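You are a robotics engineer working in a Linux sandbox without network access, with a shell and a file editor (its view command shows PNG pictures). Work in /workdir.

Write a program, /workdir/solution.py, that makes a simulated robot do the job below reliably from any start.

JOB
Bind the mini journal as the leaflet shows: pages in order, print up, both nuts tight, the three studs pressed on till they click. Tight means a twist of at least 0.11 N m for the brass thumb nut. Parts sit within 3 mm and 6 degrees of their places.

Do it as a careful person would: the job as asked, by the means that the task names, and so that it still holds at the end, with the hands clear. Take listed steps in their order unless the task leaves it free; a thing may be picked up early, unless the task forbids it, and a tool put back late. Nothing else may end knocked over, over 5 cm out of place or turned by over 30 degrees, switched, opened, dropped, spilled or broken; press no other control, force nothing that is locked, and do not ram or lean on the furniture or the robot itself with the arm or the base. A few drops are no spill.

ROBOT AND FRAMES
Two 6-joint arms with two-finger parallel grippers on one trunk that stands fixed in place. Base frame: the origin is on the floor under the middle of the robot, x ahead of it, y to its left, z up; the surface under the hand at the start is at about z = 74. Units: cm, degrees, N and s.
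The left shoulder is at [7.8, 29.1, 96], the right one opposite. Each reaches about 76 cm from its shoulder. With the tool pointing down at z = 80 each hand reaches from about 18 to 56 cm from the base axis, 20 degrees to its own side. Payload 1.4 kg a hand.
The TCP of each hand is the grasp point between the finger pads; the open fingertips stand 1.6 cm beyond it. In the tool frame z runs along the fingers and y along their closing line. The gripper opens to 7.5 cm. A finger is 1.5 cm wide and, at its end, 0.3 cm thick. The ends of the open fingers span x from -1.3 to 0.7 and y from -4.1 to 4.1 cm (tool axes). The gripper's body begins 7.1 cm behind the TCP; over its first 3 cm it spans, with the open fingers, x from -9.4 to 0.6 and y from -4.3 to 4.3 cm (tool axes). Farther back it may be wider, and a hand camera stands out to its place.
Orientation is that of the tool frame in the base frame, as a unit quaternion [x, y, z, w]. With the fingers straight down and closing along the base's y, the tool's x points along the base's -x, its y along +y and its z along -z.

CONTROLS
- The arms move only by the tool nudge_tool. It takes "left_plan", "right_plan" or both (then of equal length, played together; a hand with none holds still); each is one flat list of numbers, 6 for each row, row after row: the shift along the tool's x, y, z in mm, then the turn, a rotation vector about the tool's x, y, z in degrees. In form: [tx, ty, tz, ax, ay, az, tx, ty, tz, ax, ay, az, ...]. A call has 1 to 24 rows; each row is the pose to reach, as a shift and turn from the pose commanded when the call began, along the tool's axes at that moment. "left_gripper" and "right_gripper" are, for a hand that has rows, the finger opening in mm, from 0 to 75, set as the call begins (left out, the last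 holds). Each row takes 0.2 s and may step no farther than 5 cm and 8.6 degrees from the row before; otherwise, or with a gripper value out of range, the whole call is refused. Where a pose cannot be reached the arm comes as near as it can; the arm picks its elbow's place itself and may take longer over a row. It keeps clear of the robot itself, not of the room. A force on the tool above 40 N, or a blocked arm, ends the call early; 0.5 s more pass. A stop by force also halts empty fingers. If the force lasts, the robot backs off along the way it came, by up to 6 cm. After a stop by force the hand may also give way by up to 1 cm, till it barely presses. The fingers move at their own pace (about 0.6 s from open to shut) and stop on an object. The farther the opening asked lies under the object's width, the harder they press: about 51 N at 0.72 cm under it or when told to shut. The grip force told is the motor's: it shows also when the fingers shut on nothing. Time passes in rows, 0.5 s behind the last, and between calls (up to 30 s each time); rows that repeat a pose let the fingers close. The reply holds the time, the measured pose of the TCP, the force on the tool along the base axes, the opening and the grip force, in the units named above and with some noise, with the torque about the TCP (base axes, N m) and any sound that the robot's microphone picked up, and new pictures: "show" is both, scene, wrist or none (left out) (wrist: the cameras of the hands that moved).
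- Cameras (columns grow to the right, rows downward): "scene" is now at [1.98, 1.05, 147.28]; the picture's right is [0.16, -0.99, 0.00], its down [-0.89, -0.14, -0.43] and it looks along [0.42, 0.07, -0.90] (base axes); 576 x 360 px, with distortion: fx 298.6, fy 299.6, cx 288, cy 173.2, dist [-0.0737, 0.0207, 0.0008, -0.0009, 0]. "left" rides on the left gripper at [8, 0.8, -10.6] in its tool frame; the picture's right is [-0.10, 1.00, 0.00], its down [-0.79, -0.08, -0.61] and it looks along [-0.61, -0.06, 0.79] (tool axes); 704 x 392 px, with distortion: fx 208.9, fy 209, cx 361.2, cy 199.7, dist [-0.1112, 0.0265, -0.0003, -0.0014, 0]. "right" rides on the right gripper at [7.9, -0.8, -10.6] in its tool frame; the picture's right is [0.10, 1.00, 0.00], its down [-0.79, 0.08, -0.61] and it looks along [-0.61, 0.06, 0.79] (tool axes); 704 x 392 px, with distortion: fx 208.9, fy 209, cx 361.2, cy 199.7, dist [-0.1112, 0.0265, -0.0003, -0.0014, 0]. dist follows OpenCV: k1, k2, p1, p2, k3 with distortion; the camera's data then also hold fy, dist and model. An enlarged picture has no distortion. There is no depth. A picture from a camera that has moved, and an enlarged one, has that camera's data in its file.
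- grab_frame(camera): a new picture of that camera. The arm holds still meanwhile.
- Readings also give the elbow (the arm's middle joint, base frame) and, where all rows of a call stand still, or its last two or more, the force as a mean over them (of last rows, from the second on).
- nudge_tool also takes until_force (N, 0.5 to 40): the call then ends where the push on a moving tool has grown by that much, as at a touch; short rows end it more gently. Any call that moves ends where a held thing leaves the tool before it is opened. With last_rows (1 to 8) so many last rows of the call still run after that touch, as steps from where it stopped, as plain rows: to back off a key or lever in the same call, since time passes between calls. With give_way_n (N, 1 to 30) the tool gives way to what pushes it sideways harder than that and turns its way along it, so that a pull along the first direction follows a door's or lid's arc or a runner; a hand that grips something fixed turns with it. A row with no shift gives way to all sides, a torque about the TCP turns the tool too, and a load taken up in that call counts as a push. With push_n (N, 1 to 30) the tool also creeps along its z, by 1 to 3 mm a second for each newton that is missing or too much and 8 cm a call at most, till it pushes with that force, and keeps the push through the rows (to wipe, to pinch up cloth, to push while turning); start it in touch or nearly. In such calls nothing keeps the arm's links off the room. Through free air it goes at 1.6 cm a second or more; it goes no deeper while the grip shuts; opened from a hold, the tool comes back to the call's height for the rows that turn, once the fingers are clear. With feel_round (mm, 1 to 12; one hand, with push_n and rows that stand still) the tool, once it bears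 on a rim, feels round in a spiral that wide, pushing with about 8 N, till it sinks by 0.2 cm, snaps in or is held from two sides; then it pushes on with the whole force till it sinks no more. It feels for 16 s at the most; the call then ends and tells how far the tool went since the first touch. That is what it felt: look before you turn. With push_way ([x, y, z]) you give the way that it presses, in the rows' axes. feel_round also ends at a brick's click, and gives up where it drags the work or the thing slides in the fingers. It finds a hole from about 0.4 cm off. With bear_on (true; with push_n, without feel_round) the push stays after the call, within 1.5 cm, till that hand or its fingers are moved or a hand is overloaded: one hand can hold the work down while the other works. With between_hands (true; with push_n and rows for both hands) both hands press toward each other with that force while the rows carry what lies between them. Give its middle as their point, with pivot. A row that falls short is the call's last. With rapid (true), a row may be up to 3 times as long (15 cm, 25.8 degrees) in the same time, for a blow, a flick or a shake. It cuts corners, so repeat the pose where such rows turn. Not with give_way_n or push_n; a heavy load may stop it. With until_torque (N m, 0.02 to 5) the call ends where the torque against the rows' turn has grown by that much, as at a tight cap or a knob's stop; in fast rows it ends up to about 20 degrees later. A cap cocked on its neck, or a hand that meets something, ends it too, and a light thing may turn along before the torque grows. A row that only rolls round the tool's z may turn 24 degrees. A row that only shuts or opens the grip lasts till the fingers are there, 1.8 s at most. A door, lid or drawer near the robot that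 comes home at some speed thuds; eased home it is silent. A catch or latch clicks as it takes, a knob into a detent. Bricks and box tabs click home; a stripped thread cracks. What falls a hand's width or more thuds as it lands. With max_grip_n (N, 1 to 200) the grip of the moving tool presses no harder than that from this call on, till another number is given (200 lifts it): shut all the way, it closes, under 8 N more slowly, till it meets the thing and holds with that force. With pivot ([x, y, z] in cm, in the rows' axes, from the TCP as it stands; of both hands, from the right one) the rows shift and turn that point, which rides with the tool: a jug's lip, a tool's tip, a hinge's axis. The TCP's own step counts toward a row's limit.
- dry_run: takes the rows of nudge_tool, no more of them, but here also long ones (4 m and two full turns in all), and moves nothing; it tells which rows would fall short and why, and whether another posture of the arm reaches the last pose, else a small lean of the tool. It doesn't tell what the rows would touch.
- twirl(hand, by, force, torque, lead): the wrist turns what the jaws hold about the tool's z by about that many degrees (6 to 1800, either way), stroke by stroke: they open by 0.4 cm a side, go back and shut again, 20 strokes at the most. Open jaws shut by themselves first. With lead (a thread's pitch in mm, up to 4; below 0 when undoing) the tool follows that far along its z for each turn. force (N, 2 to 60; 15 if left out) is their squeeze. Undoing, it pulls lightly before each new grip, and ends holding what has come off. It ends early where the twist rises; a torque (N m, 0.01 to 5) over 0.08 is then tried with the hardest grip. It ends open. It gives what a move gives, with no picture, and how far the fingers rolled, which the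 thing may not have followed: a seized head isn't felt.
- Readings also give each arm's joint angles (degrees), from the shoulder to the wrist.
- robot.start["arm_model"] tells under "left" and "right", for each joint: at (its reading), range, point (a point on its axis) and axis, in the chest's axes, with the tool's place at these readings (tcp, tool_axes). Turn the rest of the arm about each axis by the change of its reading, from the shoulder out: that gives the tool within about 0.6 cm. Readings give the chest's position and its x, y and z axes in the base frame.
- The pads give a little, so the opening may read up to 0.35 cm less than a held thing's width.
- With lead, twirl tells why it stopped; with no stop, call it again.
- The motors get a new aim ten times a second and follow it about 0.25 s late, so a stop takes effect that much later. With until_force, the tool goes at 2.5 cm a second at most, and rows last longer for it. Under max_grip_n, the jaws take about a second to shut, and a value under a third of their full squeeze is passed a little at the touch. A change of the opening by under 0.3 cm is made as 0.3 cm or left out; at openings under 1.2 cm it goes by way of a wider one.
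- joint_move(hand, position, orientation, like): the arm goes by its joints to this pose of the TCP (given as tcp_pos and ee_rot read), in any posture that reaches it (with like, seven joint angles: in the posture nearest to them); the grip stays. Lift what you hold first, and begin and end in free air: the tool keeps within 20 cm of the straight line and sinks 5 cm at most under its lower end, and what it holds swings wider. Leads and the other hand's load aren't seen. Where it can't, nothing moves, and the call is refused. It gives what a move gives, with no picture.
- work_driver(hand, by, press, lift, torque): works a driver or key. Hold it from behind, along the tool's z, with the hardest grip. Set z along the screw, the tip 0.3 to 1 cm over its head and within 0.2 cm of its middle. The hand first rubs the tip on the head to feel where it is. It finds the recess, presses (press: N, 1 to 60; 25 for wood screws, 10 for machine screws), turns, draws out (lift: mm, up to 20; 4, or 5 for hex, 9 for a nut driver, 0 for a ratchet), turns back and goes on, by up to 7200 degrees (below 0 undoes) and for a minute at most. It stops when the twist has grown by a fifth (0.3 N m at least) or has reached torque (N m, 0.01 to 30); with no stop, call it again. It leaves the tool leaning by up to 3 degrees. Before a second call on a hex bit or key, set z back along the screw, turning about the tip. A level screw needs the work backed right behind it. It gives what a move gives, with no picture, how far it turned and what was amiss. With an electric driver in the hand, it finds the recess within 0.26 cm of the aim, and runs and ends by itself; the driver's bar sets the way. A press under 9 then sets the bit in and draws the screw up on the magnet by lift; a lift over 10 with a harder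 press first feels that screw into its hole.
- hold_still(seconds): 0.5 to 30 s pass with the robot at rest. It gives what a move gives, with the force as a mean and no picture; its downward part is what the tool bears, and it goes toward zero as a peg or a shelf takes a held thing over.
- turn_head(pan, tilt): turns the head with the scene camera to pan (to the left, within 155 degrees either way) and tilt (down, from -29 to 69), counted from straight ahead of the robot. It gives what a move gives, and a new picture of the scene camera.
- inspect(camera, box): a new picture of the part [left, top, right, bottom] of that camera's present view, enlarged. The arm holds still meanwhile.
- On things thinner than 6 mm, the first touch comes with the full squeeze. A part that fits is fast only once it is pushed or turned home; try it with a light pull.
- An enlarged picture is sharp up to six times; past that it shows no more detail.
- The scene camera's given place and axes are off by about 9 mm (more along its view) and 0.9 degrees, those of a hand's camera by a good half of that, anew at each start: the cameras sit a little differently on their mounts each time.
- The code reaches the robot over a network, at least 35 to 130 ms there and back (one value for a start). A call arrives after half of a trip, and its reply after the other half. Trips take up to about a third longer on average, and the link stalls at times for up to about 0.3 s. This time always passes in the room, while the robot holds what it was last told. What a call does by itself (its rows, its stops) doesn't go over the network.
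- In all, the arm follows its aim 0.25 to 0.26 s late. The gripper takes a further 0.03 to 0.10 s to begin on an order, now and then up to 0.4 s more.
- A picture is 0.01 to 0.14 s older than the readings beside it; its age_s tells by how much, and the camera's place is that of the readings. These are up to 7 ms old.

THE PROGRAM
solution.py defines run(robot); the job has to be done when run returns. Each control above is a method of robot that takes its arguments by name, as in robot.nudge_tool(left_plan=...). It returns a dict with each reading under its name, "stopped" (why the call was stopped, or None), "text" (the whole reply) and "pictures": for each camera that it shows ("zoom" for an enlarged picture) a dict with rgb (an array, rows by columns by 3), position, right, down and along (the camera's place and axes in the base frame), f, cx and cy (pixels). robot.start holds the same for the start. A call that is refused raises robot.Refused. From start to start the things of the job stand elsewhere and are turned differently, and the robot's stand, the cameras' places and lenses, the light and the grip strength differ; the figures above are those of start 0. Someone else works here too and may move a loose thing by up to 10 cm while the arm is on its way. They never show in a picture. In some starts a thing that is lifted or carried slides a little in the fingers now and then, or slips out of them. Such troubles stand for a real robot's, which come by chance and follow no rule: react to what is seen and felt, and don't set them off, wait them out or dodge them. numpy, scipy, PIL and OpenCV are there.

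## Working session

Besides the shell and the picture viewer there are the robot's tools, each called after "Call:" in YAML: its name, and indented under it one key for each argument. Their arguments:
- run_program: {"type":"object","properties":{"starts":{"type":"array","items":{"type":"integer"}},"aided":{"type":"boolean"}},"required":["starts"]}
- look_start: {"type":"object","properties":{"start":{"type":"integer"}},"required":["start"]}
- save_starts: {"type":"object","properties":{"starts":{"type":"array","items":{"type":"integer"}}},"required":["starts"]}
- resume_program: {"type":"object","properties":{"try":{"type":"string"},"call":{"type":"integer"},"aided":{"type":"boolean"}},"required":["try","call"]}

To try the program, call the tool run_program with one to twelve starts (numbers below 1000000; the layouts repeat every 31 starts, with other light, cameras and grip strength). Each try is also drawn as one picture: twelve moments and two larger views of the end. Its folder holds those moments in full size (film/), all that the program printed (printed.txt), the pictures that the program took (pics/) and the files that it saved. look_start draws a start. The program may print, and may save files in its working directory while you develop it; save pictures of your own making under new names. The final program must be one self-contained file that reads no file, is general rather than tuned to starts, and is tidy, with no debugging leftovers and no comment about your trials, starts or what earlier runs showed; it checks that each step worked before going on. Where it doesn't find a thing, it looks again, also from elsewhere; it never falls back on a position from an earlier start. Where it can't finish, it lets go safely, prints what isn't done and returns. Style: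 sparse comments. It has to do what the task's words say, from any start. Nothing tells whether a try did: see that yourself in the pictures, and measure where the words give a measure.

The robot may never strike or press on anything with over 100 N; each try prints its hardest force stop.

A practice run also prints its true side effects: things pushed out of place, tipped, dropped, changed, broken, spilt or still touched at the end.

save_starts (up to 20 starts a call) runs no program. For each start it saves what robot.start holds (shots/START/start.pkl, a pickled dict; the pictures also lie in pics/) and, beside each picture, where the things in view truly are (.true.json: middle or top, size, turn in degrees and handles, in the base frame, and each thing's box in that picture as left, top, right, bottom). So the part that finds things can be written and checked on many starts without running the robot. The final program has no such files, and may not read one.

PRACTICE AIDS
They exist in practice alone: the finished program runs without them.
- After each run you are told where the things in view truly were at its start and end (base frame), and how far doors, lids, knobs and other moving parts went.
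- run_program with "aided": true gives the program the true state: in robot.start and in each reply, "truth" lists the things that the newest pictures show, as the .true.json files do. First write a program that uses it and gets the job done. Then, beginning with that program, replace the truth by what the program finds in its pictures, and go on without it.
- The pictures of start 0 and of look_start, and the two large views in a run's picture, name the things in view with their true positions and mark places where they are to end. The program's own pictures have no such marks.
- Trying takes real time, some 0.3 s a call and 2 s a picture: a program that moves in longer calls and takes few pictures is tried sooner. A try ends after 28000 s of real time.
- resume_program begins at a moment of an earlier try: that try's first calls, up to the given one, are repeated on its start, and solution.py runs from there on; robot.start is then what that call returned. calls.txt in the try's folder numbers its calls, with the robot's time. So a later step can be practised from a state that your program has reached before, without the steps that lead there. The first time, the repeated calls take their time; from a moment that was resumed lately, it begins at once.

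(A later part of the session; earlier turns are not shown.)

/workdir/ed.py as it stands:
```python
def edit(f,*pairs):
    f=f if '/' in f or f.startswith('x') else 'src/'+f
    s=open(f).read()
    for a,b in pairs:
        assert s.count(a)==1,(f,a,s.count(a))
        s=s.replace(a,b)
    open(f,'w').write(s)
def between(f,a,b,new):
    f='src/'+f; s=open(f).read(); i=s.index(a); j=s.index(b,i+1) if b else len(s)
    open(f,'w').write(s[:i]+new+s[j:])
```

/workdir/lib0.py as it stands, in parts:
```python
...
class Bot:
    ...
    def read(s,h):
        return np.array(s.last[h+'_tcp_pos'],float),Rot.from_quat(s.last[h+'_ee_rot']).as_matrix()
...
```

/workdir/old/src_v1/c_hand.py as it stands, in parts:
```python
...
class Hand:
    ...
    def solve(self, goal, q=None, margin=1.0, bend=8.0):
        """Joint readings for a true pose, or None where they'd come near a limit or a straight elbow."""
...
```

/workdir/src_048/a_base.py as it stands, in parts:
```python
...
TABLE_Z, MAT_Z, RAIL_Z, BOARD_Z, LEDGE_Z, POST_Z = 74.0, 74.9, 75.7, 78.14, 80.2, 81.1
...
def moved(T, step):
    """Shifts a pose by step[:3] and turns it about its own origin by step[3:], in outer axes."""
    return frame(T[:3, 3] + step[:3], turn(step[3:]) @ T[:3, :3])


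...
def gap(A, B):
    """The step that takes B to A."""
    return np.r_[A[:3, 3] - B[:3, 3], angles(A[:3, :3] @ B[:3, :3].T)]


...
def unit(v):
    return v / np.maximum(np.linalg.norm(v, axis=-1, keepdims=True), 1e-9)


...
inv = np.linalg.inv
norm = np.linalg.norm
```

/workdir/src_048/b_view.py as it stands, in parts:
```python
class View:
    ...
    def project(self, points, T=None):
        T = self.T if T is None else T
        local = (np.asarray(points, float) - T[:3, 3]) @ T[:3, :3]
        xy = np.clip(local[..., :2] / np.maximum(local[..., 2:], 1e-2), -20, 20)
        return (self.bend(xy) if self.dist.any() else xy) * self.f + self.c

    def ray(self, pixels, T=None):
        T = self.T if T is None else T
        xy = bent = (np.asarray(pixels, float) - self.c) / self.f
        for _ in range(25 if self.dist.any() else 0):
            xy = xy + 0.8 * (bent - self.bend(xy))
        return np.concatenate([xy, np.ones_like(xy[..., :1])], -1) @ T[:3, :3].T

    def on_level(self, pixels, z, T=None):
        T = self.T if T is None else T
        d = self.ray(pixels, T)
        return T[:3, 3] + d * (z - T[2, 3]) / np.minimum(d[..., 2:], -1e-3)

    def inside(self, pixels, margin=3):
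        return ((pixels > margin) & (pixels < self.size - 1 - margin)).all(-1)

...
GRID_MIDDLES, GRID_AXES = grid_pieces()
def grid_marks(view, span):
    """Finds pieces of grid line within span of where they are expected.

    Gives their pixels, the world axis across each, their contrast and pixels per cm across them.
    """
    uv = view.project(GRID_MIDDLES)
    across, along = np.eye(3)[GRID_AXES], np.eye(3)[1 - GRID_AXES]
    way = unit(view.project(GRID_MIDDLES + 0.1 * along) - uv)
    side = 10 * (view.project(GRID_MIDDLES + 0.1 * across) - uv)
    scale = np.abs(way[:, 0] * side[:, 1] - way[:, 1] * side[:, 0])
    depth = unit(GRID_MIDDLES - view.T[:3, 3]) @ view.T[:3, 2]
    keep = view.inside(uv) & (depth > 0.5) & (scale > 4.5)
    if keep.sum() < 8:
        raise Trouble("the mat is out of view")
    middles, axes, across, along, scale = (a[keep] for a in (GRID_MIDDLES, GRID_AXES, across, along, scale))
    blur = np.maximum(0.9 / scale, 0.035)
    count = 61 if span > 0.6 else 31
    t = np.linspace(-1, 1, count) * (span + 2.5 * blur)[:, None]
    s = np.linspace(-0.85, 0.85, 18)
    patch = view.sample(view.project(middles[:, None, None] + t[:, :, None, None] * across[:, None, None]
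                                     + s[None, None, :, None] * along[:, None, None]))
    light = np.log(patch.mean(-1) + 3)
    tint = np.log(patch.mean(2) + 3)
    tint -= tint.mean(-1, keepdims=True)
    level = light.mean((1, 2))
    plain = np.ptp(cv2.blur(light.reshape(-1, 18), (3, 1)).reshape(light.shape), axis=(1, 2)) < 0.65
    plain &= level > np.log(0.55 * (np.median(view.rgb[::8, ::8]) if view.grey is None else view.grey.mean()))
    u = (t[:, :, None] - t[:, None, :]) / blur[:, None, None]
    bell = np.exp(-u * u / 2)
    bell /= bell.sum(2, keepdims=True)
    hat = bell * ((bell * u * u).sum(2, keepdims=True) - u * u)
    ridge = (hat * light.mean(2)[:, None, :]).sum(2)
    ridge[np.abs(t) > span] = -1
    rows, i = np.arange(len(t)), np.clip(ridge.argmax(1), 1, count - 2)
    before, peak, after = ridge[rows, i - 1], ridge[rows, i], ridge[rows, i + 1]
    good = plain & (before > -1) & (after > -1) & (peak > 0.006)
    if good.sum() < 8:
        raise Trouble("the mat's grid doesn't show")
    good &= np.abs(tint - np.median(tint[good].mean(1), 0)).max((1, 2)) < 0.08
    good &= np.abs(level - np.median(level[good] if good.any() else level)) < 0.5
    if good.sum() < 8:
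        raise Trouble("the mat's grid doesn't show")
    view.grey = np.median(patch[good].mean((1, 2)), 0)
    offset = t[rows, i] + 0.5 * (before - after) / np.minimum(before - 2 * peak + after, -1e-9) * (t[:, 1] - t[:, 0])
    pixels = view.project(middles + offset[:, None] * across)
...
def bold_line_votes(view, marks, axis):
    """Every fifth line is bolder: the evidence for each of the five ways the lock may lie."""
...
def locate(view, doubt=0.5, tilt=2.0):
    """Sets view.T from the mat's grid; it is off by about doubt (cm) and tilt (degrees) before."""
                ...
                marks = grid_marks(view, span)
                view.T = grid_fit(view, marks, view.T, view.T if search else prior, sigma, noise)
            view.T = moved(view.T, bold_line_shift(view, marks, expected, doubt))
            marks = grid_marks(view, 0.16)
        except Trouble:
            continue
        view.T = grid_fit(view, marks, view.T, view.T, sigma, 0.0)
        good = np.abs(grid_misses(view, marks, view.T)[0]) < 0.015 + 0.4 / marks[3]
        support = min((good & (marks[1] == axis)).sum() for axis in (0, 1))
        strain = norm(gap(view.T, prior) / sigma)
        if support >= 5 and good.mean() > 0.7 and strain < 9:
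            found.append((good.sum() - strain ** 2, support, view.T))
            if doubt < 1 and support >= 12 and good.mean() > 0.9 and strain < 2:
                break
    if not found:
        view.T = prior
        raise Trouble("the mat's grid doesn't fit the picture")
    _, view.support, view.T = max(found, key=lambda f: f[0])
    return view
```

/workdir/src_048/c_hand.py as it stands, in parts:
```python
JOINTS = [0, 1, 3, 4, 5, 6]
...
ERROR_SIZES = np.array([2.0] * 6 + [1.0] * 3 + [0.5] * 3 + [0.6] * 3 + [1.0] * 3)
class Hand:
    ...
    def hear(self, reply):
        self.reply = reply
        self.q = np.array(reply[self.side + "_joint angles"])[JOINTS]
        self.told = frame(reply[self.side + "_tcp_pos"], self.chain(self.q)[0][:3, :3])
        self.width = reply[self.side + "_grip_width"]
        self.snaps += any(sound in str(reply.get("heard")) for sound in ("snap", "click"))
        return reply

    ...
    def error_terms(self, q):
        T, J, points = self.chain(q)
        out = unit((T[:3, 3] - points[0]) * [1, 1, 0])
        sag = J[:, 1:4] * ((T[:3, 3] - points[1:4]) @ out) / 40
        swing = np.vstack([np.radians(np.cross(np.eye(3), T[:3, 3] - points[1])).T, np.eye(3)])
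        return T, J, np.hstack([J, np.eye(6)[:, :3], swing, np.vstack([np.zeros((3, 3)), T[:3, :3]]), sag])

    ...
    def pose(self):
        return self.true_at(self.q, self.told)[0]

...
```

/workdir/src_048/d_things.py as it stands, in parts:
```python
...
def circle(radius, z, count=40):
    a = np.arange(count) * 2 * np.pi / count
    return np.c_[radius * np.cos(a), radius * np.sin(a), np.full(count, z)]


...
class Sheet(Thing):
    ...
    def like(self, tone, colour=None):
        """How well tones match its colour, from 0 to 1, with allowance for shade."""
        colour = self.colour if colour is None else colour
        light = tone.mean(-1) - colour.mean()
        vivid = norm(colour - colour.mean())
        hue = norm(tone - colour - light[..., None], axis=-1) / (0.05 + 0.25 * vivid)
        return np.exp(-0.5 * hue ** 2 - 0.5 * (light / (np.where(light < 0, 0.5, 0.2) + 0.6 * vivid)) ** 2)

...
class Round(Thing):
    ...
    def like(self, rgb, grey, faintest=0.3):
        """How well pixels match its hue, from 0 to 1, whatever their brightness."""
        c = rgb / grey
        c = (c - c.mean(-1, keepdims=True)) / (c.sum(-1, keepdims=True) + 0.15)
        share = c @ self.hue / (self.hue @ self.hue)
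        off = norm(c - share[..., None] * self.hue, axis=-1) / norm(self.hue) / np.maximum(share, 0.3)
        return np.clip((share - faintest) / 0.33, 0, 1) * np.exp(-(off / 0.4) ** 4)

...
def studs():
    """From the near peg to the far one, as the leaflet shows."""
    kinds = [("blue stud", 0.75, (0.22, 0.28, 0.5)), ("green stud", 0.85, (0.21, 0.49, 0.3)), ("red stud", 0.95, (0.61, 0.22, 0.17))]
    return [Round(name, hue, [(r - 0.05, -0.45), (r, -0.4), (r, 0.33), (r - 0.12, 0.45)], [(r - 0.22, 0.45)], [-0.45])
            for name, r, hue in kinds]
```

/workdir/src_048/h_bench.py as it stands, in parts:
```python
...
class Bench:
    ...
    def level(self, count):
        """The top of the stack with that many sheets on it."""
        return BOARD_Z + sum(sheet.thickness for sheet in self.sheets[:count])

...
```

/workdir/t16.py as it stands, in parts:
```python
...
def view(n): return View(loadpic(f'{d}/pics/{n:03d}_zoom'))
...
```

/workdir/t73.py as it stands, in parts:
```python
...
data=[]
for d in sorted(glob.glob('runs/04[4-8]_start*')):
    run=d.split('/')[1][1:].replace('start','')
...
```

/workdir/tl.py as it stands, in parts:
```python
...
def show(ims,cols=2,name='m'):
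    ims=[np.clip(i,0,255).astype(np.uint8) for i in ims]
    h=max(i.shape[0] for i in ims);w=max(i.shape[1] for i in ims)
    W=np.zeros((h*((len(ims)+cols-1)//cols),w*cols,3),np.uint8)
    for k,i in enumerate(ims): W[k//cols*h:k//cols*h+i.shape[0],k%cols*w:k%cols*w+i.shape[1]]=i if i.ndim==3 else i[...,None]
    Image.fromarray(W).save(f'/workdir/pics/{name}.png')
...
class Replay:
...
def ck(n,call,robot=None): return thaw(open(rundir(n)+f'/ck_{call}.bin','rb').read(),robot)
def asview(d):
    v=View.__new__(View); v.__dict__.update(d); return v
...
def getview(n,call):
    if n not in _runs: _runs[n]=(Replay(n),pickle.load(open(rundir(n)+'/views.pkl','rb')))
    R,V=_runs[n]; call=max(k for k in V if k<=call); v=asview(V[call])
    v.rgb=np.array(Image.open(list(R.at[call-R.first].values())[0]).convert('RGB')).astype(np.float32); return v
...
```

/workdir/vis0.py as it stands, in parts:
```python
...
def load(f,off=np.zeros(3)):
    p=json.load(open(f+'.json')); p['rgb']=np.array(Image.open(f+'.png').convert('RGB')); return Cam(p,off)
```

View /workdir/pics/m.png

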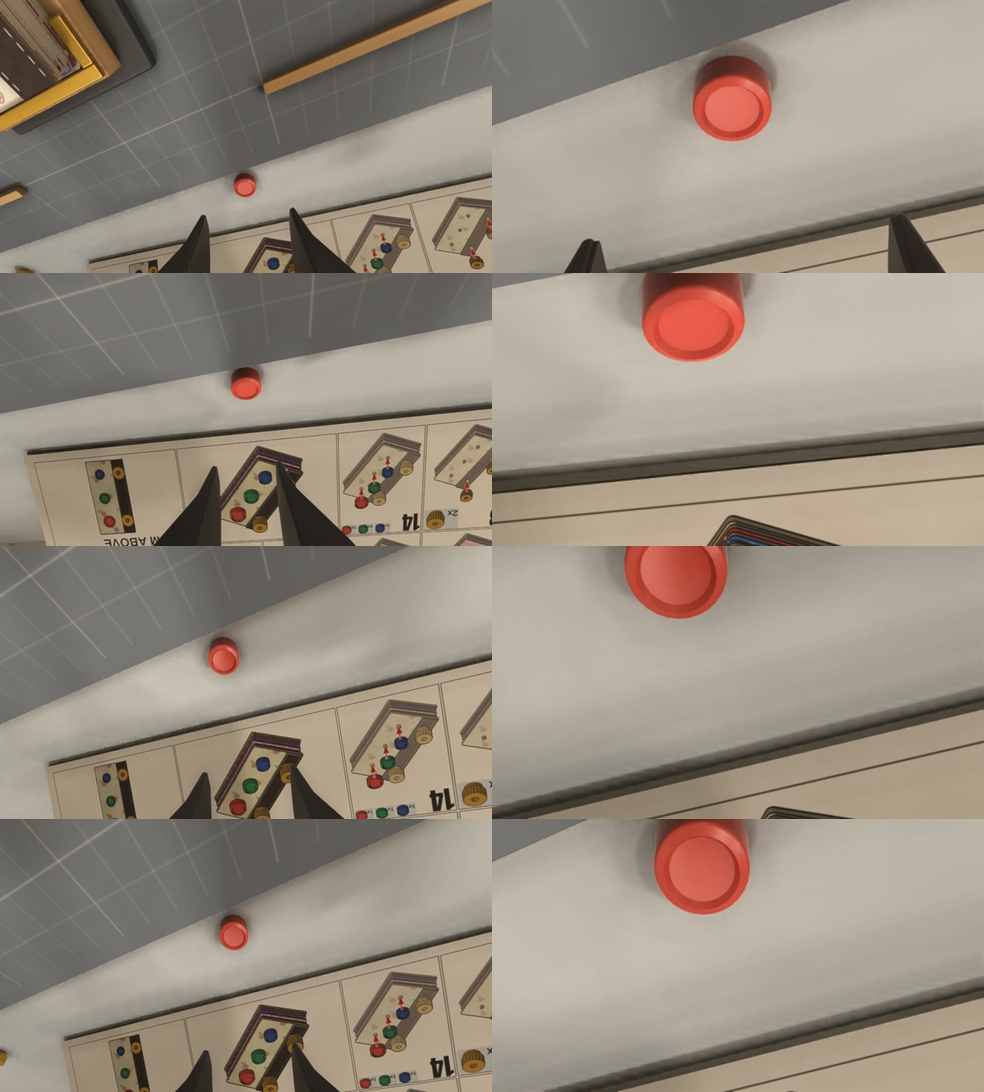

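```bash
cd /workdir && cat dbg.py | head -80; cat > t74.py <<'E'
exec(open('tl.py').read())
say=lambda *a:None
R=Replay('48_157')
b=ck('48_157',932,R)
h=b.hands[0]
V=pickle.load(open(R.d+'/views.pkl','rb'))
for c in sorted(V):
    if 925<c<990 and R.log[c][1].get('camera')=='left' and V[c]['support']:
        v=asview(V[c]); T=v.T@inv(h.mount); print(c,T[:3,3],v.support, gap(inv(h.world)@T, v.told@inv(h.told_mount)))
h.hear(R.log[933][2]); print(h.pose[:3,3], h.rest)
v=getview('48_157',934); got=v.T; v.T=h.pose@h.mount; v.grey=h.grey; print('prior',v.T[:3,3],'got',got[:3,3],gap(got,v.T))
ob=bold_line_shift
def bold_line_shift(view,marks,expected,doubt):
    print([bold_line_votes(view,marks,a) for a in (0,1)], (expected - view.on_level(view.size / 2, MAT_Z))[:2]); s=ob(view,marks,expected,doubt); print(s); return s
locate(v,0.6,2.0); print(v.T[:3,3],v.support)
E
python3 t74.py
```

```text
import base64, io, pickle, sys, traceback, zlib

RESUME = None
LIMIT = globals().get('LIMIT', 1300)


class Enough(BaseException):
    pass


def freeze(obj, robot):
    class P(pickle.Pickler):
        def persistent_id(self, o):
            if o is robot:
                return "robot"
            if isinstance(o, type) and globals().get(o.__name__) is o and o.__name__ not in ("Rotation",):
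                return "class " + o.__name__
            if isinstance(o, np.ndarray) and o.size > 60000:
                return "big"
    f = io.BytesIO()
    P(f).dump(obj)
    return zlib.compress(f.getvalue())


def thaw(data, robot):
    class U(pickle.Unpickler):
        def persistent_load(self, k):
            return robot if k == "robot" else None if k == "big" else globals()[k[6:]]
    return U(io.BytesIO(zlib.decompress(data))).load()


class Spy:
    def __init__(self, robot, first=0):
        self.robot, self.start, self.Refused = robot, robot.start, robot.Refused
        self.log = [("start", {}, self.lean(robot.start))]
        self.out = open("dbg.txt", "w")
        self.t, self.first = 0, first

    def lean(self, r):
        return {a: ({c: {x: y for x, y in p.items() if x != "rgb"} for c, p in b.items()} if a == "pictures" else b) for a, b in r.items()}

    def __getattr__(self, name):
        def call(**k):
            if len(self.log) > LIMIT:
                raise Enough
            try:
                r = getattr(self.robot, name)(**k)
            except self.Refused as e:
                self.log.append((name, k, {"refused": str(e)}))
                self.say("REFUSED", name, str(e)[:200])
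                raise
            self.t = r.get("time_s", self.t)
            self.log.append((name, k, self.lean(r)))
            return r
        return call

    def say(self, *a):
        with np.printoptions(precision=2, suppress=True, linewidth=200):
            print(f"[{self.first + len(self.log) - 1} {self.t:.0f}]", *[round(float(x), 2) if isinstance(x, (float, np.floating)) else x for x in a], file=self.out, flush=True)

    def mark(self, obj):
        n = self.first + len(self.log) - 1
        open(f"ck_{n}.bin", "wb").write(freeze(obj, self))
        self.say("CHECKPOINT", n)

    def truth(self, name):
        for _, _, r in self.log[::-1]:
            t = r.get("truth")
            t = t["things"] if isinstance(t, dict) else t or []
            t = [x for x in t if name in x["name"]]
            if t:
                return [(x["centre"], x["yaw"], x["tilt"]) for x in t]


def run(robot):
    global say, mark
    spy = Spy(robot, RESUME[0] if RESUME else 0)
    say, mark = spy.say, spy.mark
931 [-0.03 -1.01 85.58] 148 [ 0.73  1.62 -0.34  0.94  4.47  2.89]
934 [14.54  7.25 82.13] 37 [-1.12  1.89 -2.15 -0.21  7.12  2.34]
938 [13.17  6.06 81.09] 10 [-3.29  1.36 -1.33 -1.11  4.65  1.13]
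949 [16.57  6.67 82.64] 12 [-2.81  1.44 -1.21 -1.28  4.75  1.67]
960 [15.85  6.31 83.6 ] 15 [-2.67  1.29 -1.2  -1.18  4.81  1.51]
971 [11.17 -3.73 92.13] 23 [-0.26  1.48 -1.49  0.12  5.04  1.17]
973 [13.96  6.46 84.67] 22 [-0.74  1.46 -0.8  -0.94  4.85  2.17]
978 [15.7   6.34 78.28] 47 [ 0.53  1.43 -0.54 -0.53  5.19  2.94]
986 [17.52  5.92 79.61] 12 [ 0.49  1.52 -0.9  -0.83  4.38  2.03]
989 [16.41  6.29 75.97] 12 [ 0.55  1.46 -0.86 -0.8   4.43  2.07]
[16.38  6.56 83.73] [ 0.02 -0.01 -0.06  0.06  0.05 -0.07]
prior [ 6.59  9.94 91.9 ] got [ 5.19 10.49 90.86] [-1.39  0.55 -1.04  0.9   3.    0.07]
[array([0., 0., 0., 0., 0.]), array([ 0.  , -0.35, -0.35, -0.26,  0.45])] [-0.61  0.58]
[0. 0. 0. 0. 0. 0.]
[array([-1.75,  2.25, -1.75,  0.  , -0.35]), array([-1.4 , -1.75, -1.45, -1.75,  0.9 ])] [1.01 0.93]
[-2.  2.  0.  0.  0.  0.]
[ 5.19 10.49 90.86] 37
```

```bash
cd /workdir && cat >> t74.py <<'E'
def over(v,T):
    im=np.ascontiguousarray(v.rgb.copy()*1.3)
    for x in range(-14,15,2):
        for y in range(-36,37,2):
            p=v.project([x,y,MAT_Z],T)
            if v.inside(p): cv2.circle(im,(int(p[0]),int(p[1])),3,(255,0,0) if x%10==0 or y%10==0 else (0,255,0),-1)
    return im
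print(R.log[934][2]['pictures']['zoom']['age_s'],R.log[935][2]['pictures']['zoom']['age_s'], R.log[933][2]['left_tcp_pos'], R.log[934][2]['pictures']['zoom']['position'],R.log[935][2]['pictures']['zoom']['position'])
print(R.log[933][2]['left_joint angles'],R.log[933][2]['left_contact_force'],R.log[933][2]['text'][:300])
p=np.array(R.log[933][1]['left_plan']).reshape(-1,6); print(p[-7:])
show([over(v,h.pose@h.mount),over(v,got)],1)
E
python3 t74.py | tail -12
```

```text
left_moment: [0.02, 0.02, -0.04]
left_grip_width: 4.99
left_finger_force: 0.0
left_joint angles: [17.4, 67.9, 0.0, 29.6, 62.9, 92.1, -0.7]
left_elbow: [31.31, 22.08, 105
[[-78.86 112.22  27.42  -3.09 -10.67 -11.28]
 [-87.92 136.92  31.32  -3.88 -12.75 -13.51]
 [-94.76 162.24  35.05  -4.75 -14.82 -15.74]
 [-94.76 162.24  35.05  -4.75 -14.82 -15.74]
 [-94.76 162.24  35.05  -4.75 -14.82 -15.74]
 [-94.76 162.24  35.05  -4.75 -14.82 -15.74]
 [-94.78 156.75  30.34  -4.11 -14.81 -15.75]]
```

View /workdir/pics/m.png

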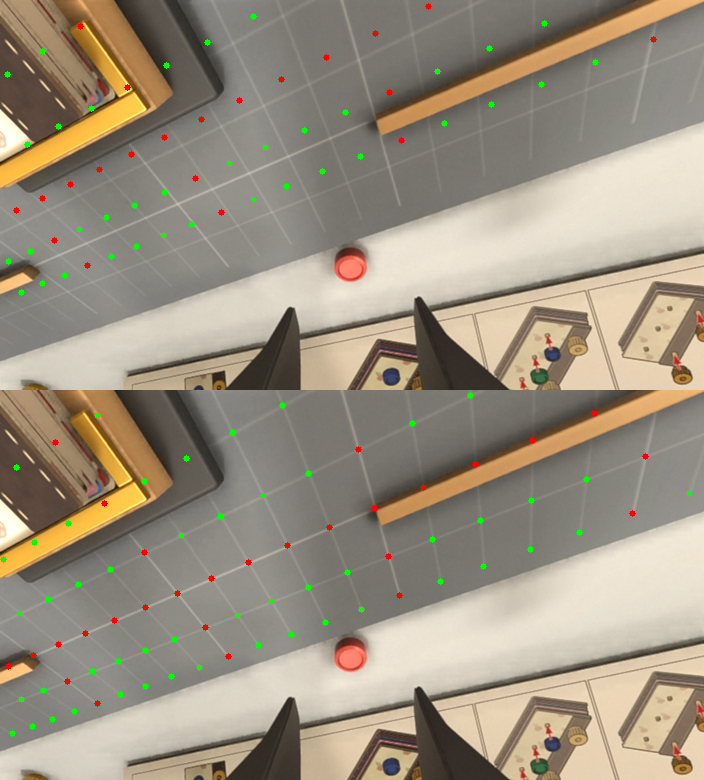

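```bash
cd /workdir && python3 - <<'E'
exec(open('tl.py').read())
R=Replay('48_157')
for c in range(930,940):
    n,k,r=R.log[c]
    z=r.get('pictures',{}).get('zoom')
    print(c,n,r.get('time_s'),r.get('left_tcp_pos'),r.get('left_contact_force'),r.get('left_moment'),r.get('left_joint angles'),r['stopped'],len(k.get('left_plan',[]))//6, z and (z['position'],z['along'],z['age_s']))
print(R.log[933][2]['text'])
print(np.array(R.log[933][1]['left_plan']).reshape(-1,6))
E
sed -n '930,940p' runs/048_start157/calls.txt
```

```text
930 nudge_tool 1502.0 [42.4, 6.22, 85.92] [0.9, -0.7, 0.7] [0.04, -0.03, -0.02] [33.7, 47.0, 0.0, 65.5, 63.7, 91.4, 0.1] None 5 None
931 inspect None None None None None None 0 (array([35.46, 11.42, 95.9 ]), array([ 0.53, -0.4 , -0.75]), 0.04)
932 inspect None None None None None None 0 (array([35.46, 11.42, 95.9 ]), array([ 0.53, -0.4 , -0.75]), 0.034)
933 nudge_tool 1505.8 [59.09, 14.03, 84.55] [-1.9, 1.2, -0.2] [0.02, 0.02, -0.04] [17.4, 67.9, 0.0, 29.6, 62.9, 92.1, -0.7] None 12 None
934 inspect None None None None None None 0 (array([48.53, 17.88, 91.68]), array([ 0.78, -0.29, -0.55]), 0.035)
935 inspect None None None None None None 0 (array([48.58, 17.89, 91.73]), array([ 0.79, -0.29, -0.55]), 0.022)
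936 nudge_tool 1513.5 [59.93, 13.39, 82.55] [1.8, -0.4, 1.1] [0.0, -0.01, 0.05] [18.6, 48.4, 0.0, 77.1, 16.7, 97.4, 8.3] None 17 None
937 joint_move 1514.3 [59.68, 13.48, 82.4] [-2.7, 0.8, -0.8] [-0.04, -0.03, 0.0] [18.7, 48.4, 0.0, 77.2, 17.2, 97.5, 8.3] None 0 None
938 inspect None None None None None None 0 (array([47.1 , 15.87, 85.87]), array([ 0.95, -0.18, -0.25]), 0.014)
939 inspect None None None None None None 0 (array([47.1 , 15.87, 85.88]), array([ 0.95, -0.18, -0.25]), 0.025)
time_s: 1505.8
left_tcp_pos: [59.09, 14.03, 84.55]
left_ee_rot: [0.152, 0.974, -0.006, 0.17]
left_contact_force: [-1.9, 1.2, -0.2]
left_moment: [0.02, 0.02, -0.04]
left_grip_width: 4.99
left_finger_force: 0.0
left_joint angles: [17.4, 67.9, 0.0, 29.6, 62.9, 92.1, -0.7]
left_elbow: [31.31, 22.08, 105.9]
right_tcp_pos: [23.43, -41.38, 100.14]
right_ee_rot: [0.0, 0.999, -0.035, 0.027]
right_contact_force: [-0.7, 0.7, 0.4]
right_moment: [-0.01, 0.02, -0.02]
right_grip_width: 5.04
right_finger_force: 0.0
right_joint angles: [-26.0, -9.6, 0.0, 108.2, 76.9, 92.2, -26.1]
right_elbow: [3.79, -28.89, 122.01]
left joints allow a turn about the tool's z of: [120.0, -120.0]
chest position: [0.0, 0.01, 96.0]
chest axes: [[1.0, 0.0, 0.0], [0.0, 1.0, 0.0], [0.0, 0.0, 1.0]]
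head pan, tilt: [-0.1, 57.9]
stops so far: 1
[[  0.22   0.25   5.75  -0.01   0.73   0.42]
 [-21.99  23.35  10.72  -0.87  -2.2   -2.24]
 [-35.84  43.5   13.    -1.25  -3.53  -4.49]
 [-51.35  65.23  13.95  -1.74  -5.66  -6.75]
 [-64.79  88.06  16.03  -2.33  -7.77  -9.01]
 [-78.86 112.22  27.42  -3.09 -10.67 -11.28]
 [-87.92 136.92  31.32  -3.88 -12.75 -13.51]
 [-94.76 162.24  35.05  -4.75 -14.82 -15.74]
 [-94.76 162.24  35.05  -4.75 -14.82 -15.74]
 [-94.76 162.24  35.05  -4.75 -14.82 -15.74]
 [-94.76 162.24  35.05  -4.75 -14.82 -15.74]
 [-94.78 156.75  30.34  -4.11 -14.81 -15.75]]
930 1502.0 s nudge_tool
931 1502.1 s inspect
932 1502.4 s inspect
933 1505.8 s nudge_tool
934 1505.9 s inspect
935 1506.1 s inspect
936 1513.5 s nudge_tool
937 1514.3 s joint_move
938 1514.4 s inspect
939 1514.6 s inspect
940 1516.4 s nudge_tool
```

```bash
cd /workdir && cat > t75.py <<'E'
exec(open('tl.py').read())
ims=[]
for c in (934,935,938,939,949,950):
    v=getview('48_157',c); n=studs()[2]
    l=n.like(v.rgb,v.grey)>0.6
    k,lab,st,cen=cv2.connectedComponentsWithStats(l.astype(np.uint8)); i=1+np.argmin(cen[1:,1]+1e4*(st[1:,4]<150))
    print(c,v.support,v.T[:3,3],cen[i],v.on_level(cen[i],74.45),v.ray(cen[i],np.eye(4)), v.f,v.c)
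    if c in (938,949):
        im=np.ascontiguousarray(v.rgb.copy()*1.3)
        for x in range(-14,15,2):
            for y in range(-36,37,2):
                p=v.project([x,y,MAT_Z])
                if v.inside(p): cv2.circle(im,(int(p[0]),int(p[1])),3,(255,0,0) if x%10==0 or y%10==0 else (0,255,0),-1)
        ims.append(im)
show(ims,1)
E
python3 t75.py
```

```text
934 37 [ 5.19 10.49 90.86] [350.39 264.74] [16.71  6.38 74.45] [-0.01 -0.23  1.  ] [340.6 340.6] [353.2 344.5]
935 0 [ 5.16 10.5  90.82] [344.78 142.91] [15.73  6.69 74.45] [-0.01 -0.28  1.  ] [1179.1 1179.1] [358. 473.]
938 10 [ 0.97  8.17 85.66] [351.77 158.19] [12.65  6.38 74.45] [ 0.   -0.46  1.  ] [342.4 342.4] [351.5 314.9]
939 0 [ 0.97  8.17 85.66] [289.22  60.92] [12.85  6.35 74.45] [ 0.   -0.45  1.  ] [1150.9 1150.9] [287.8 576. ]
949 12 [ 5.62 10.35 89.01] [319.95 157.72] [13.67  6.37 74.45] [-0.1 -0.6  1. ] [340.2 340.2] [355.  360.7]
950 0 [ 5.62 10.35 89.01] [263.68  45.24] [14.03  6.19 74.45] [-0.1  -0.57  1.  ] [1126. 1126.] [380.3 686.7]
```

View /workdir/pics/m.png

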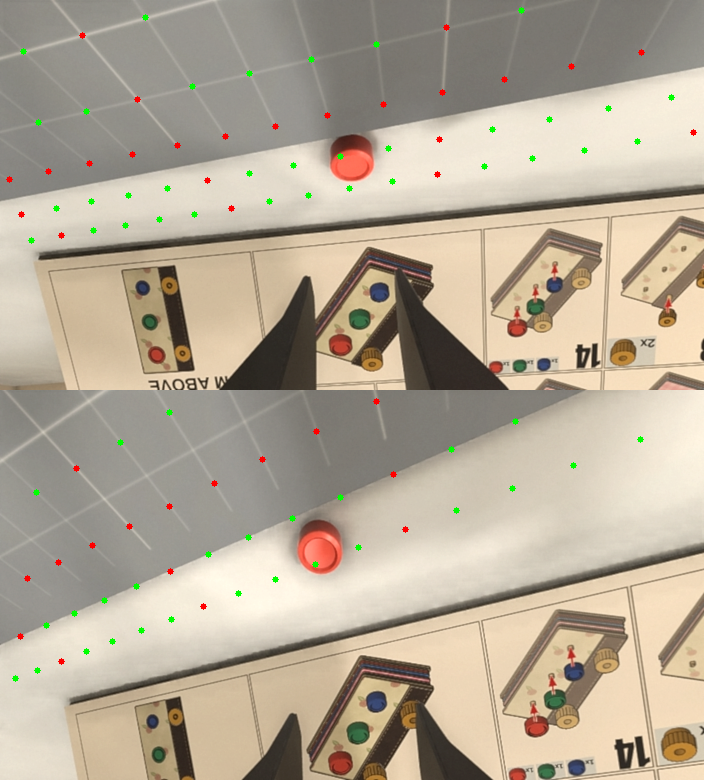

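```bash
cd /workdir && cat > t76.py <<'E'
exec(open('tl.py').read())
say=lambda *a:None
tot=0
for d in sorted(glob.glob('runs/04[4-8]_start*')):
    run=d.split('/')[1][1:].replace('start','')
    R=Replay(run)
    if R.first: continue
    V=pickle.load(open(d+'/views.pkl','rb'))
    b=ck(run,max(int(f.split('_')[-1][:-4]) for f in glob.glob(d+'/ck_*.bin')),R)
    for h in b.hands:
        rows=[];q=None
        for c,(name,k,r) in enumerate(R.log):
            if h.side+'_joint angles' in r: q=np.array(r[h.side+'_joint angles'])[JOINTS]; F=norm(r[h.side+'_contact_force']); pre=name
            if c>25 and c in V and V[c]['support'] and k.get('camera')==h.side:
                v=asview(V[c]); e=gap(inv(h.world)@v.T@inv(h.mount), v.told@inv(h.told_mount))
                rows.append((c,h.error_terms(q)[2],e,v.support,q,F,pre))
        if len(rows)<8: continue
        s=np.array([.12]*3+[.17]*3); w=np.ones(len(rows))
        for _ in range(15):
            N=np.diag(ERROR_SIZES**-2)+sum(wi*(r[1].T/s**2)@r[1] for wi,r in zip(w,rows)); x=np.linalg.solve(N,sum(wi*(r[1].T/s**2)@r[2] for wi,r in zip(w,rows)))
            res=np.array([r[2]-r[1]@x for r in rows]); w=1/(1+(norm(res/s,axis=1)/4)**2)
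        tot+=len(rows)
        for r,e in zip(rows,res):
            if norm(e[:3])>1.0 or norm(e[3:])>1.7: print(run,h.side,r[0],r[6][:5],'sup',r[3],e.round(1),'J3',r[4][2],'F',round(F,0))
print(tot)
E
time python3 t76.py
```

```text
44_25 left 122 nudge sup 8 [-0.8  1.1  0.5 -0.5  0.2 -0.2] J3 46.3 F 1.0
44_6 left 107 nudge sup 8 [ 0.6  1.2  0.1  1.8 -1.8  2.1] J3 85.2 F 1.0
45_39 left 741 nudge sup 9 [ 0.1 -2.   0.   0.1 -0.   0.1] J3 144.1 F 1.0
46_125 right 759 nudge sup 22 [-0.   3.7 -0.1 -0.4  0.   0. ] J3 131.4 F 0.0
46_133 left 74 nudge sup 5 [ 0.1  0.8 -0.6 -0.7  0.6 -0.3] J3 62.3 F 1.0
46_147 left 76 nudge sup 7 [ 0.3  0.1  0.2  2.3 -2.4  2.8] J3 78.8 F 1.0
48_157 left 934 nudge sup 37 [-1.6  0.6 -1.3  0.8  2.4  0.2] J3 29.6 F 1.0
48_157 left 938 joint sup 10 [-4.1  0.   0.1 -0.1 -0.2 -0. ] J3 77.2 F 1.0
48_157 left 949 nudge sup 12 [-3.4  0.1 -0.  -0.1 -0.2  0.1] J3 40.0 F 1.0
48_157 left 960 nudge sup 15 [-3.2 -0.   0.  -0.  -0.1 -0.1] J3 46.4 F 1.0
48_157 left 971 nudge sup 23 [-1.1 -0.1  0.  -0.1  0.1 -0.2] J3 57.7 F 1.0
48_157 left 973 nudge sup 22 [-1.3  0.1  0.  -0.   0.1  0. ] J3 39.2 F 1.0
48_157 left 1032 nudge sup 25 [-1.  -0.   0.1 -0.1  0.1 -0.2] J3 64.1 F 1.0
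48_179 left 72 nudge sup 5 [ 0.1  0.8 -0.6 -0.6  0.3  0. ] J3 60.8 F 2.0
48_181 left 80 nudge sup 6 [ 0.3  1.1  0.1  1.3 -0.9  0.9] J3 49.5 F 1.0
48_182 right 359 nudge sup 14 [-4.  -0.1  0.  -0.1 -0.2 -0.1] J3 121.3 F 1.0
48_182 right 362 nudge sup 15 [-4.  -0.   0.  -0.1 -0.2 -0.1] J3 113.9 F 1.0
48_182 right 589 nudge sup 11 [-1.   0.1  0.   0.2  0.4  0.1] J3 68.4 F 1.0
48_182 right 596 nudge sup 10 [-1.1  0.1  0.   0.2  0.   0.1] J3 68.8 F 1.0
48_182 right 615 joint sup 13 [-1.1  0.   0.   0.1  0.   0.1] J3 66.8 F 1.0
6372
real	0m8.785s
user	0m8.312s
sys	0m0.202s
```

```bash
cd /workdir && cat > t77.py <<'E'
exec(open('tl.py').read())
say=lambda *a:None
ims=[]
for run,c in [('48_182',359),('48_182',589),('46_125',759),('45_39',741),('48_157',971),('48_157',1032),('44_6',107),('48_181',80)]:
    v=getview(run,c)
    im=np.ascontiguousarray(v.rgb.copy()*1.3)
    for x in range(-14,15,2):
        for y in range(-36,37,2):
            p=v.project([x,y,MAT_Z])
            if v.inside(p): cv2.circle(im,(int(p[0]),int(p[1])),3,(255,0,0) if x%10==0 or y%10==0 else (0,255,0),-1)
    marks=grid_marks(v,0.16)
    for p,a in zip(marks[0],marks[1]): cv2.circle(im,(int(p[0]),int(p[1])),2,(0,0,255) if a else (255,255,0),-1)
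    print(run,c,[bold_line_votes(v,marks,a) for a in (0,1)])
    cv2.putText(im,f'{run} {c}',(2,14),0,.5,(255,0,0)); ims.append(cv2.resize(im,None,fx=.85,fy=.85))
show(ims,2)
E
python3 t77.py
```

```text
48_182 359 [array([ 3.67,  0.  , -2.45, -0.68, -3.5 ]), array([ 0.94, -1.05, -1.32,  0.  , -0.7 ])]
48_182 589 [array([0., 0., 0., 0., 0.]), array([ 0.82, -1.02, -0.99, -1.4 , -1.19])]
46_125 759 [array([ 3.8 , -3.5 , -1.67, -1.65, -3.5 ]), array([-1.07, -0.7 ,  0.  ,  0.  , -1.75])]
45_39 741 [array([ 0.29,  0.  ,  0.  , -0.35, -1.05]), array([-0.32, -0.35, -1.4 , -1.4 ,  0.45])]
48_157 971 [array([0., 0., 0., 0., 0.]), array([ 4.66, -4.2 , -3.81, -3.95, -3.79])]
48_157 1032 [array([0., 0., 0., 0., 0.]), array([ 6.3 , -4.55, -4.9 , -4.65, -4.81])]
44_6 107 [array([-0.25, -0.7 , -1.05,  0.  , -0.44]), array([ 0.  , -1.75, -1.75, -1.32,  0.  ])]
48_181 80 [array([ 0.  , -0.7 ,  0.  ,  0.  ,  0.64]), array([ 0.  , -1.25, -1.38, -0.7 ,  0.  ])]
```

View /workdir/pics/m.png

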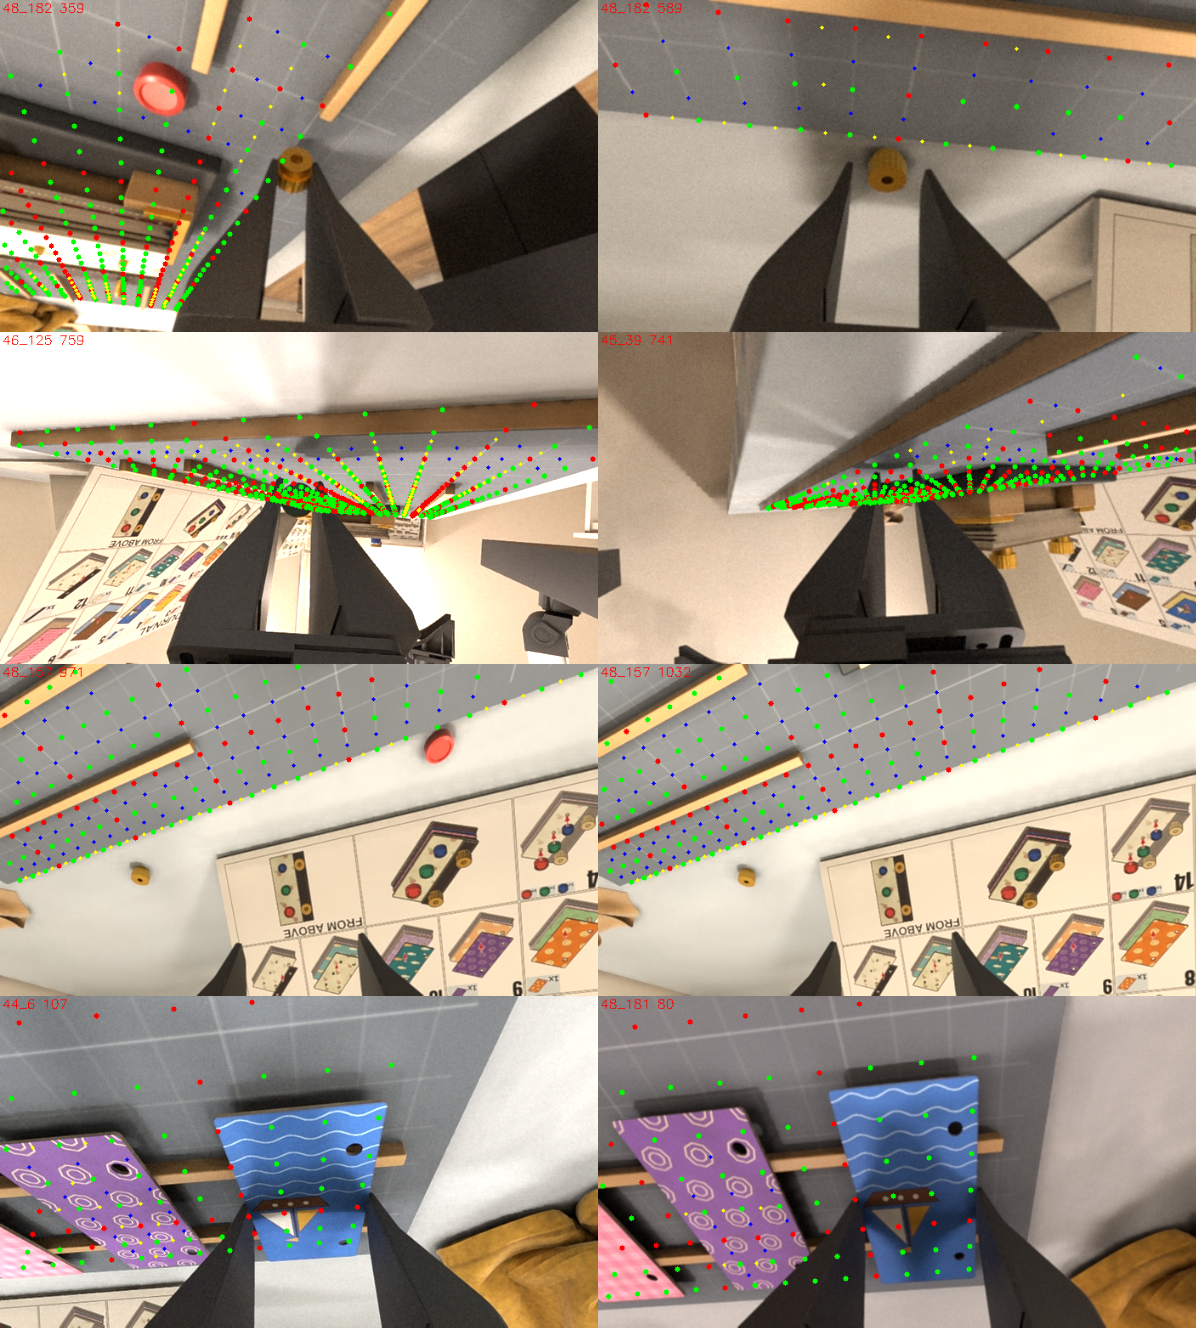

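```bash
cd /workdir
cat > t78.py <<'E'
exec(open('tl.py').read())
say=lambda *a:None
out=[]; rng=np.random.default_rng(0)
for d in sorted(glob.glob('runs/04[4-8]_start*')):
    run=d.split('/')[1][1:].replace('start','')
    R=Replay(run)
    if R.first: continue
    V=pickle.load(open(d+'/views.pkl','rb'))
    b=ck(run,max(int(f.split('_')[-1][:-4]) for f in glob.glob(d+'/ck_*.bin')),R)
    for h in b.hands:
        rows=[];q=None;grey=None
        for c,(name,k,r) in enumerate(R.log):
            if h.side+'_joint angles' in r: q=np.array(r[h.side+'_joint angles'])[JOINTS]
            if c in V and k.get('camera')==h.side and k['box'][2]-k['box'][0]>=379:
                v=asview(V[c]); told=v.told@inv(h.told_mount); e=gap(inv(h.world)@v.T@inv(h.mount), told)
                if c>25: rows.append((c,h.error_terms(q)[2],e,v.support,told,grey))
                if v.support>20: grey=v.grey
        ok=[r for r in rows if r[3]]
        if len(ok)<8: continue
        s=np.array([.12]*3+[.17]*3); w=np.ones(len(ok))
        for _ in range(15):
            N=np.diag(ERROR_SIZES**-2)+sum(wi*(r[1].T/s**2)@r[1] for wi,r in zip(w,ok)); x=np.linalg.solve(N,sum(wi*(r[1].T/s**2)@r[2] for wi,r in zip(w,ok)))
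            res=np.array([r[2]-r[1]@x for r in ok]); w=1/(1+(norm(res/s,axis=1)/4)**2)
        for c,terms,e,sup,told,grey in rows:
            e=e-terms@x; odd=sup and (norm(e[:3])>0.6 or norm(e[3:])>1.2)
            if odd or rng.random()<(0.5 if sup<14 else 0.12 if sup<30 else 0.02):
                out.append(dict(run=run,call=c,file=list(R.at[c].values())[0],view=V[c],model=h.world@moved(told,terms@x)@h.mount,grey=grey,mount=h.mount,odd=bool(odd)))
pickle.dump(out,open('looks.pkl','wb')); print(len(out),sum(o['odd'] for o in out),sum(o['view']['support']==0 for o in out))
E
python3 t78.py
cat > t79.py <<'E'
exec(open('tl.py').read())
import multiprocessing as mp
cv2.setNumThreads(1)
L=pickle.load(open('looks.pkl','rb')); noise=float(sys.argv[1])
def one(i):
    o=L[i]; v=asview(o['view']); v.rgb=np.array(Image.open(o['file']).convert('RGB')).astype(np.float32); v.grey=o['grey']
    rng=np.random.default_rng(i); H=o['model']@inv(o['mount'])
    v.T=moved(H,noise*rng.standard_normal(6)*[1,1,.7,1.5,1.5,1.5])@o['mount']
    try: locate(v,0.6,2.0)
    except Trouble: return 0,np.zeros(6)
    return v.support,gap(v.T@inv(o['mount']),H)
t=time.time()
with mp.Pool(2) as p: res=p.map(one,range(len(L)),20)
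S=np.array([r[0] for r in res]); E=np.array([r[1] for r in res]); n=norm(E[:,:3],axis=1); a=norm(E[:,3:],axis=1)
old=np.array([o['view']['support'] for o in L])
print('n',len(L),'fail',(S==0).sum(),'fail where old ok',((S==0)&(old>0)).sum(),'wrong',((n>0.8)|(a>1.7)).sum(),'pct',np.percentile(n[S>0],[50,90,97]),np.percentile(a[S>0],[50,90,97]),'mean support',S.mean(),'t',time.time()-t)
for o,s,e,x,y in zip(L,S,E,n,a):
    if x>0.8 or y>1.7: print(o['run'],o['call'],s,e.round(1))
if len(sys.argv)>2: print([(o['run'],o['call'],int(x)) for o,s,x in zip(L,S,old) if s==0 and x>0])
E
OMP_NUM_THREADS=1 OPENBLAS_NUM_THREADS=1 python3 t79.py 0.25
```

```text
379 25 53
n 379 fail 64 fail where old ok 21 wrong 16 pct [0.08 0.22 1.12] [0.12 0.26 0.55] mean support 30.78364116094987 t 20.506726503372192
44_0 423 8 [ 0.1 -3.8 -0.1  0.5  0.4  1. ]
44_0 880 13 [ 0.   1.9 -0.   0.   0.1  0.1]
44_10 794 6 [-0.3 -0.2 -0.1  0.4  0.1 -1.8]
44_25 122 6 [-0.7 -0.9  0.5 -0.4  0.2 -0.2]
44_6 101 10 [ 0.5  1.  -0.   1.7 -2.3  2.4]
45_37 756 16 [-1.  -0.2  0.  -0.1  0.1 -0.1]
45_37 771 7 [-1.1 -0.   0.   0.1 -0.   0.1]
45_44 75 7 [-1.3  1.1  0.8  3.5 -2.9  2.6]
45_61 851 9 [ 1.   0.2 -0.2  0.3 -0.4 -0.2]
46_133 74 10 [-0.3  1.2  0.7 -0.5  0.2 -0.1]
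46_147 76 7 [ 0.5  1.   0.1  1.9 -2.2  2.4]
48_157 934 37 [-1.6  0.6 -1.3  0.7  2.4  0.1]
48_176 653 12 [ 4.1  0.1  0.1 -0.3  0.2 -0.1]
48_179 309 11 [-1.   0.1  0.   0.   0.3  0.1]
48_182 359 14 [-4.  -0.1  0.  -0.1 -0.2 -0.1]
48_182 589 5 [-1.1  0.1  0.1  0.2  0.   0. ]
```

```bash
cd /workdir && python3 - <<'E'
exec(open('ed.py').read())
edit('src/b_view.py',
("""    way = unit(view.project(GRID_MIDDLES + 0.1 * along) - uv)
    side = 10 * (view.project(GRID_MIDDLES + 0.1 * across) - uv)
    scale = np.abs(way[:, 0] * side[:, 1] - way[:, 1] * side[:, 0])
""","""    way, side = (10 * (view.project(GRID_MIDDLES + 0.1 * step) - uv) for step in (along, across))
    scale = np.abs(way[:, 0] * side[:, 1] - way[:, 1] * side[:, 0]) / (norm(way, axis=1) + 1e-9)
"""),
("(depth > 0.5) & (scale > 4.5)","(depth > 0.5) & (scale > 4.5) & (norm(way, axis=1) > 3)"),
("""    plain &= level > np.log(0.55 * (np.median(view.rgb[::8, ::8]) if view.grey is None else view.grey.mean()))
""","""    plain &= level > np.log(0.55 * (np.median(view.rgb[::8, ::8]) if view.grey is None else view.grey.mean()))
    if view.grey is not None:
        plain &= np.ptp(tint.mean(1) - np.log(view.grey + 3), axis=1) < 0.25
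"""),
("""    good = plain & (before > -1) & (after > -1) & (peak > 0.006)
""","""    step = np.abs((bell * u * light.mean(2)[:, None, :]).sum(2)[rows, i] - ((bell * u).sum(2) * level[:, None])[rows, i])
    good = plain & (before > -1) & (after > -1) & (peak > 0.006) & (step < 0.6 * peak + 0.005)
"""),
("""        support = min((good & (marks[1] == axis)).sum() for axis in (0, 1))
""","""        support = min((good & (marks[1] == axis)).sum() for axis in (0, 1)) + good.sum() // 5
"""),
("if support >= 5 and","if support >= 6 and"),("doubt < 1 and support >= 12","doubt < 1 and support >= 16"))
E
OMP_NUM_THREADS=1 OPENBLAS_NUM_THREADS=1 python3 t79.py 0.25 v
```

```text
n 379 fail 37 fail where old ok 10 wrong 4 pct [0.08 0.16 0.35] [0.12 0.26 0.39] mean support 44.087071240105544 t 19.854515552520752
44_0 880 14 [ 0.   1.9 -0.  -0.1  0.  -0. ]
46_142 297 30 [-0.   0.9  0.1 -0.1  0.  -0.1]
48_157 934 52 [-1.6  0.6 -1.3  0.7  2.4  0.1]
48_176 653 18 [ 4.1  0.1  0.1 -0.3  0.2 -0.1]
[('44_10', 874, 5), ('44_25', 113, 10), ('45_37', 763, 9), ('45_39', 464, 10), ('45_48', 356, 12), ('45_48', 647, 10), ('45_56', 372, 8), ('48_162', 492, 7), ('48_182', 582, 15), ('48_183', 570, 9)]
```

```bash
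cd /workdir && cat > t80.py <<'E'
exec(open('tl.py').read())
L=pickle.load(open('looks.pkl','rb')); ims=[]
for a in sys.argv[2:]:
    run,c=a.split('/'); i=[k for k,o in enumerate(L) if o['run']==run and o['call']==int(c)][0]; o=L[i]
    v=asview(o['view']); v.rgb=np.array(Image.open(o['file']).convert('RGB')).astype(np.float32); v.grey=o['grey']
    rng=np.random.default_rng(i); H=o['model']@inv(o['mount'])
    v.T=moved(H,float(sys.argv[1])*rng.standard_normal(6)*[1,1,.7,1.5,1.5,1.5])@o['mount']; print(a,'prior off',gap(v.T,o['model']))
    try: locate(v,0.6,2.0)
    except Trouble as e: print(e); v.T=o['model']
    im=np.ascontiguousarray(v.rgb.copy()*1.3)
    for x in range(-14,15,2):
        for y in range(-36,37,2):
            p=v.project([x,y,MAT_Z])
            if v.inside(p): cv2.circle(im,(int(p[0]),int(p[1])),2,(255,0,0) if x%10==0 or y%10==0 else (0,255,0),-1)
    try:
        marks=grid_marks(v,0.2)
        for p,b in zip(marks[0],marks[1]): cv2.circle(im,(int(p[0]),int(p[1])),2,(0,0,255) if b else (255,255,0),-1)
        print([bold_line_votes(v,marks,b) for b in (0,1)])
    except Trouble as e: print(e)
    cv2.putText(im,a,(2,14),0,.5,(255,0,0)); ims.append(cv2.resize(im,None,fx=.85,fy=.85))
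show(ims,2)
E
python3 t80.py 0.25 44_0/880 46_142/297 48_176/653 48_182/582 45_48/356 44_25/113
```

```text
44_0/880 prior off [-0.08  0.3   0.14  0.27  0.61 -0.45]
[array([ 1.12,  0.21, -0.7 , -0.35, -1.05]), array([-0.35,  0.45, -0.63, -0.7 ,  0.  ])]
46_142/297 prior off [-0.07  0.44  0.33  0.2   0.15 -0.02]
[array([ 4.95, -4.9 , -2.41, -1.7 , -4.62]), array([0., 0., 0., 0., 0.])]
48_176/653 prior off [ 0.15  0.44  0.44  0.33  0.36 -0.21]
[array([ 0.  , -1.05, -0.02,  0.  ,  0.  ]), array([ 1.41, -1.4 , -2.45, -1.42, -1.03])]
48_182/582 prior off [ 0.41 -0.1   0.02  0.27 -0.05 -0.01]
the mat's grid doesn't fit the picture
[array([0., 0., 0., 0., 0.]), array([ 0.29, -0.17, -0.13, -0.35, -0.35])]
45_48/356 prior off [-0.42 -0.58 -0.06 -0.18 -0.64  0.6 ]
the mat's grid doesn't fit the picture
[array([0., 0., 0., 0., 0.]), array([0., 0., 0., 0., 0.])]
44_25/113 prior off [-0.42 -0.8   0.3   0.59  0.5  -0.16]
the mat's grid doesn't fit the picture
[array([ 0.  , -0.35,  0.  ,  0.  ,  0.  ]), array([ 0.45, -0.35, -0.7 , -0.6 , -0.7 ])]
```

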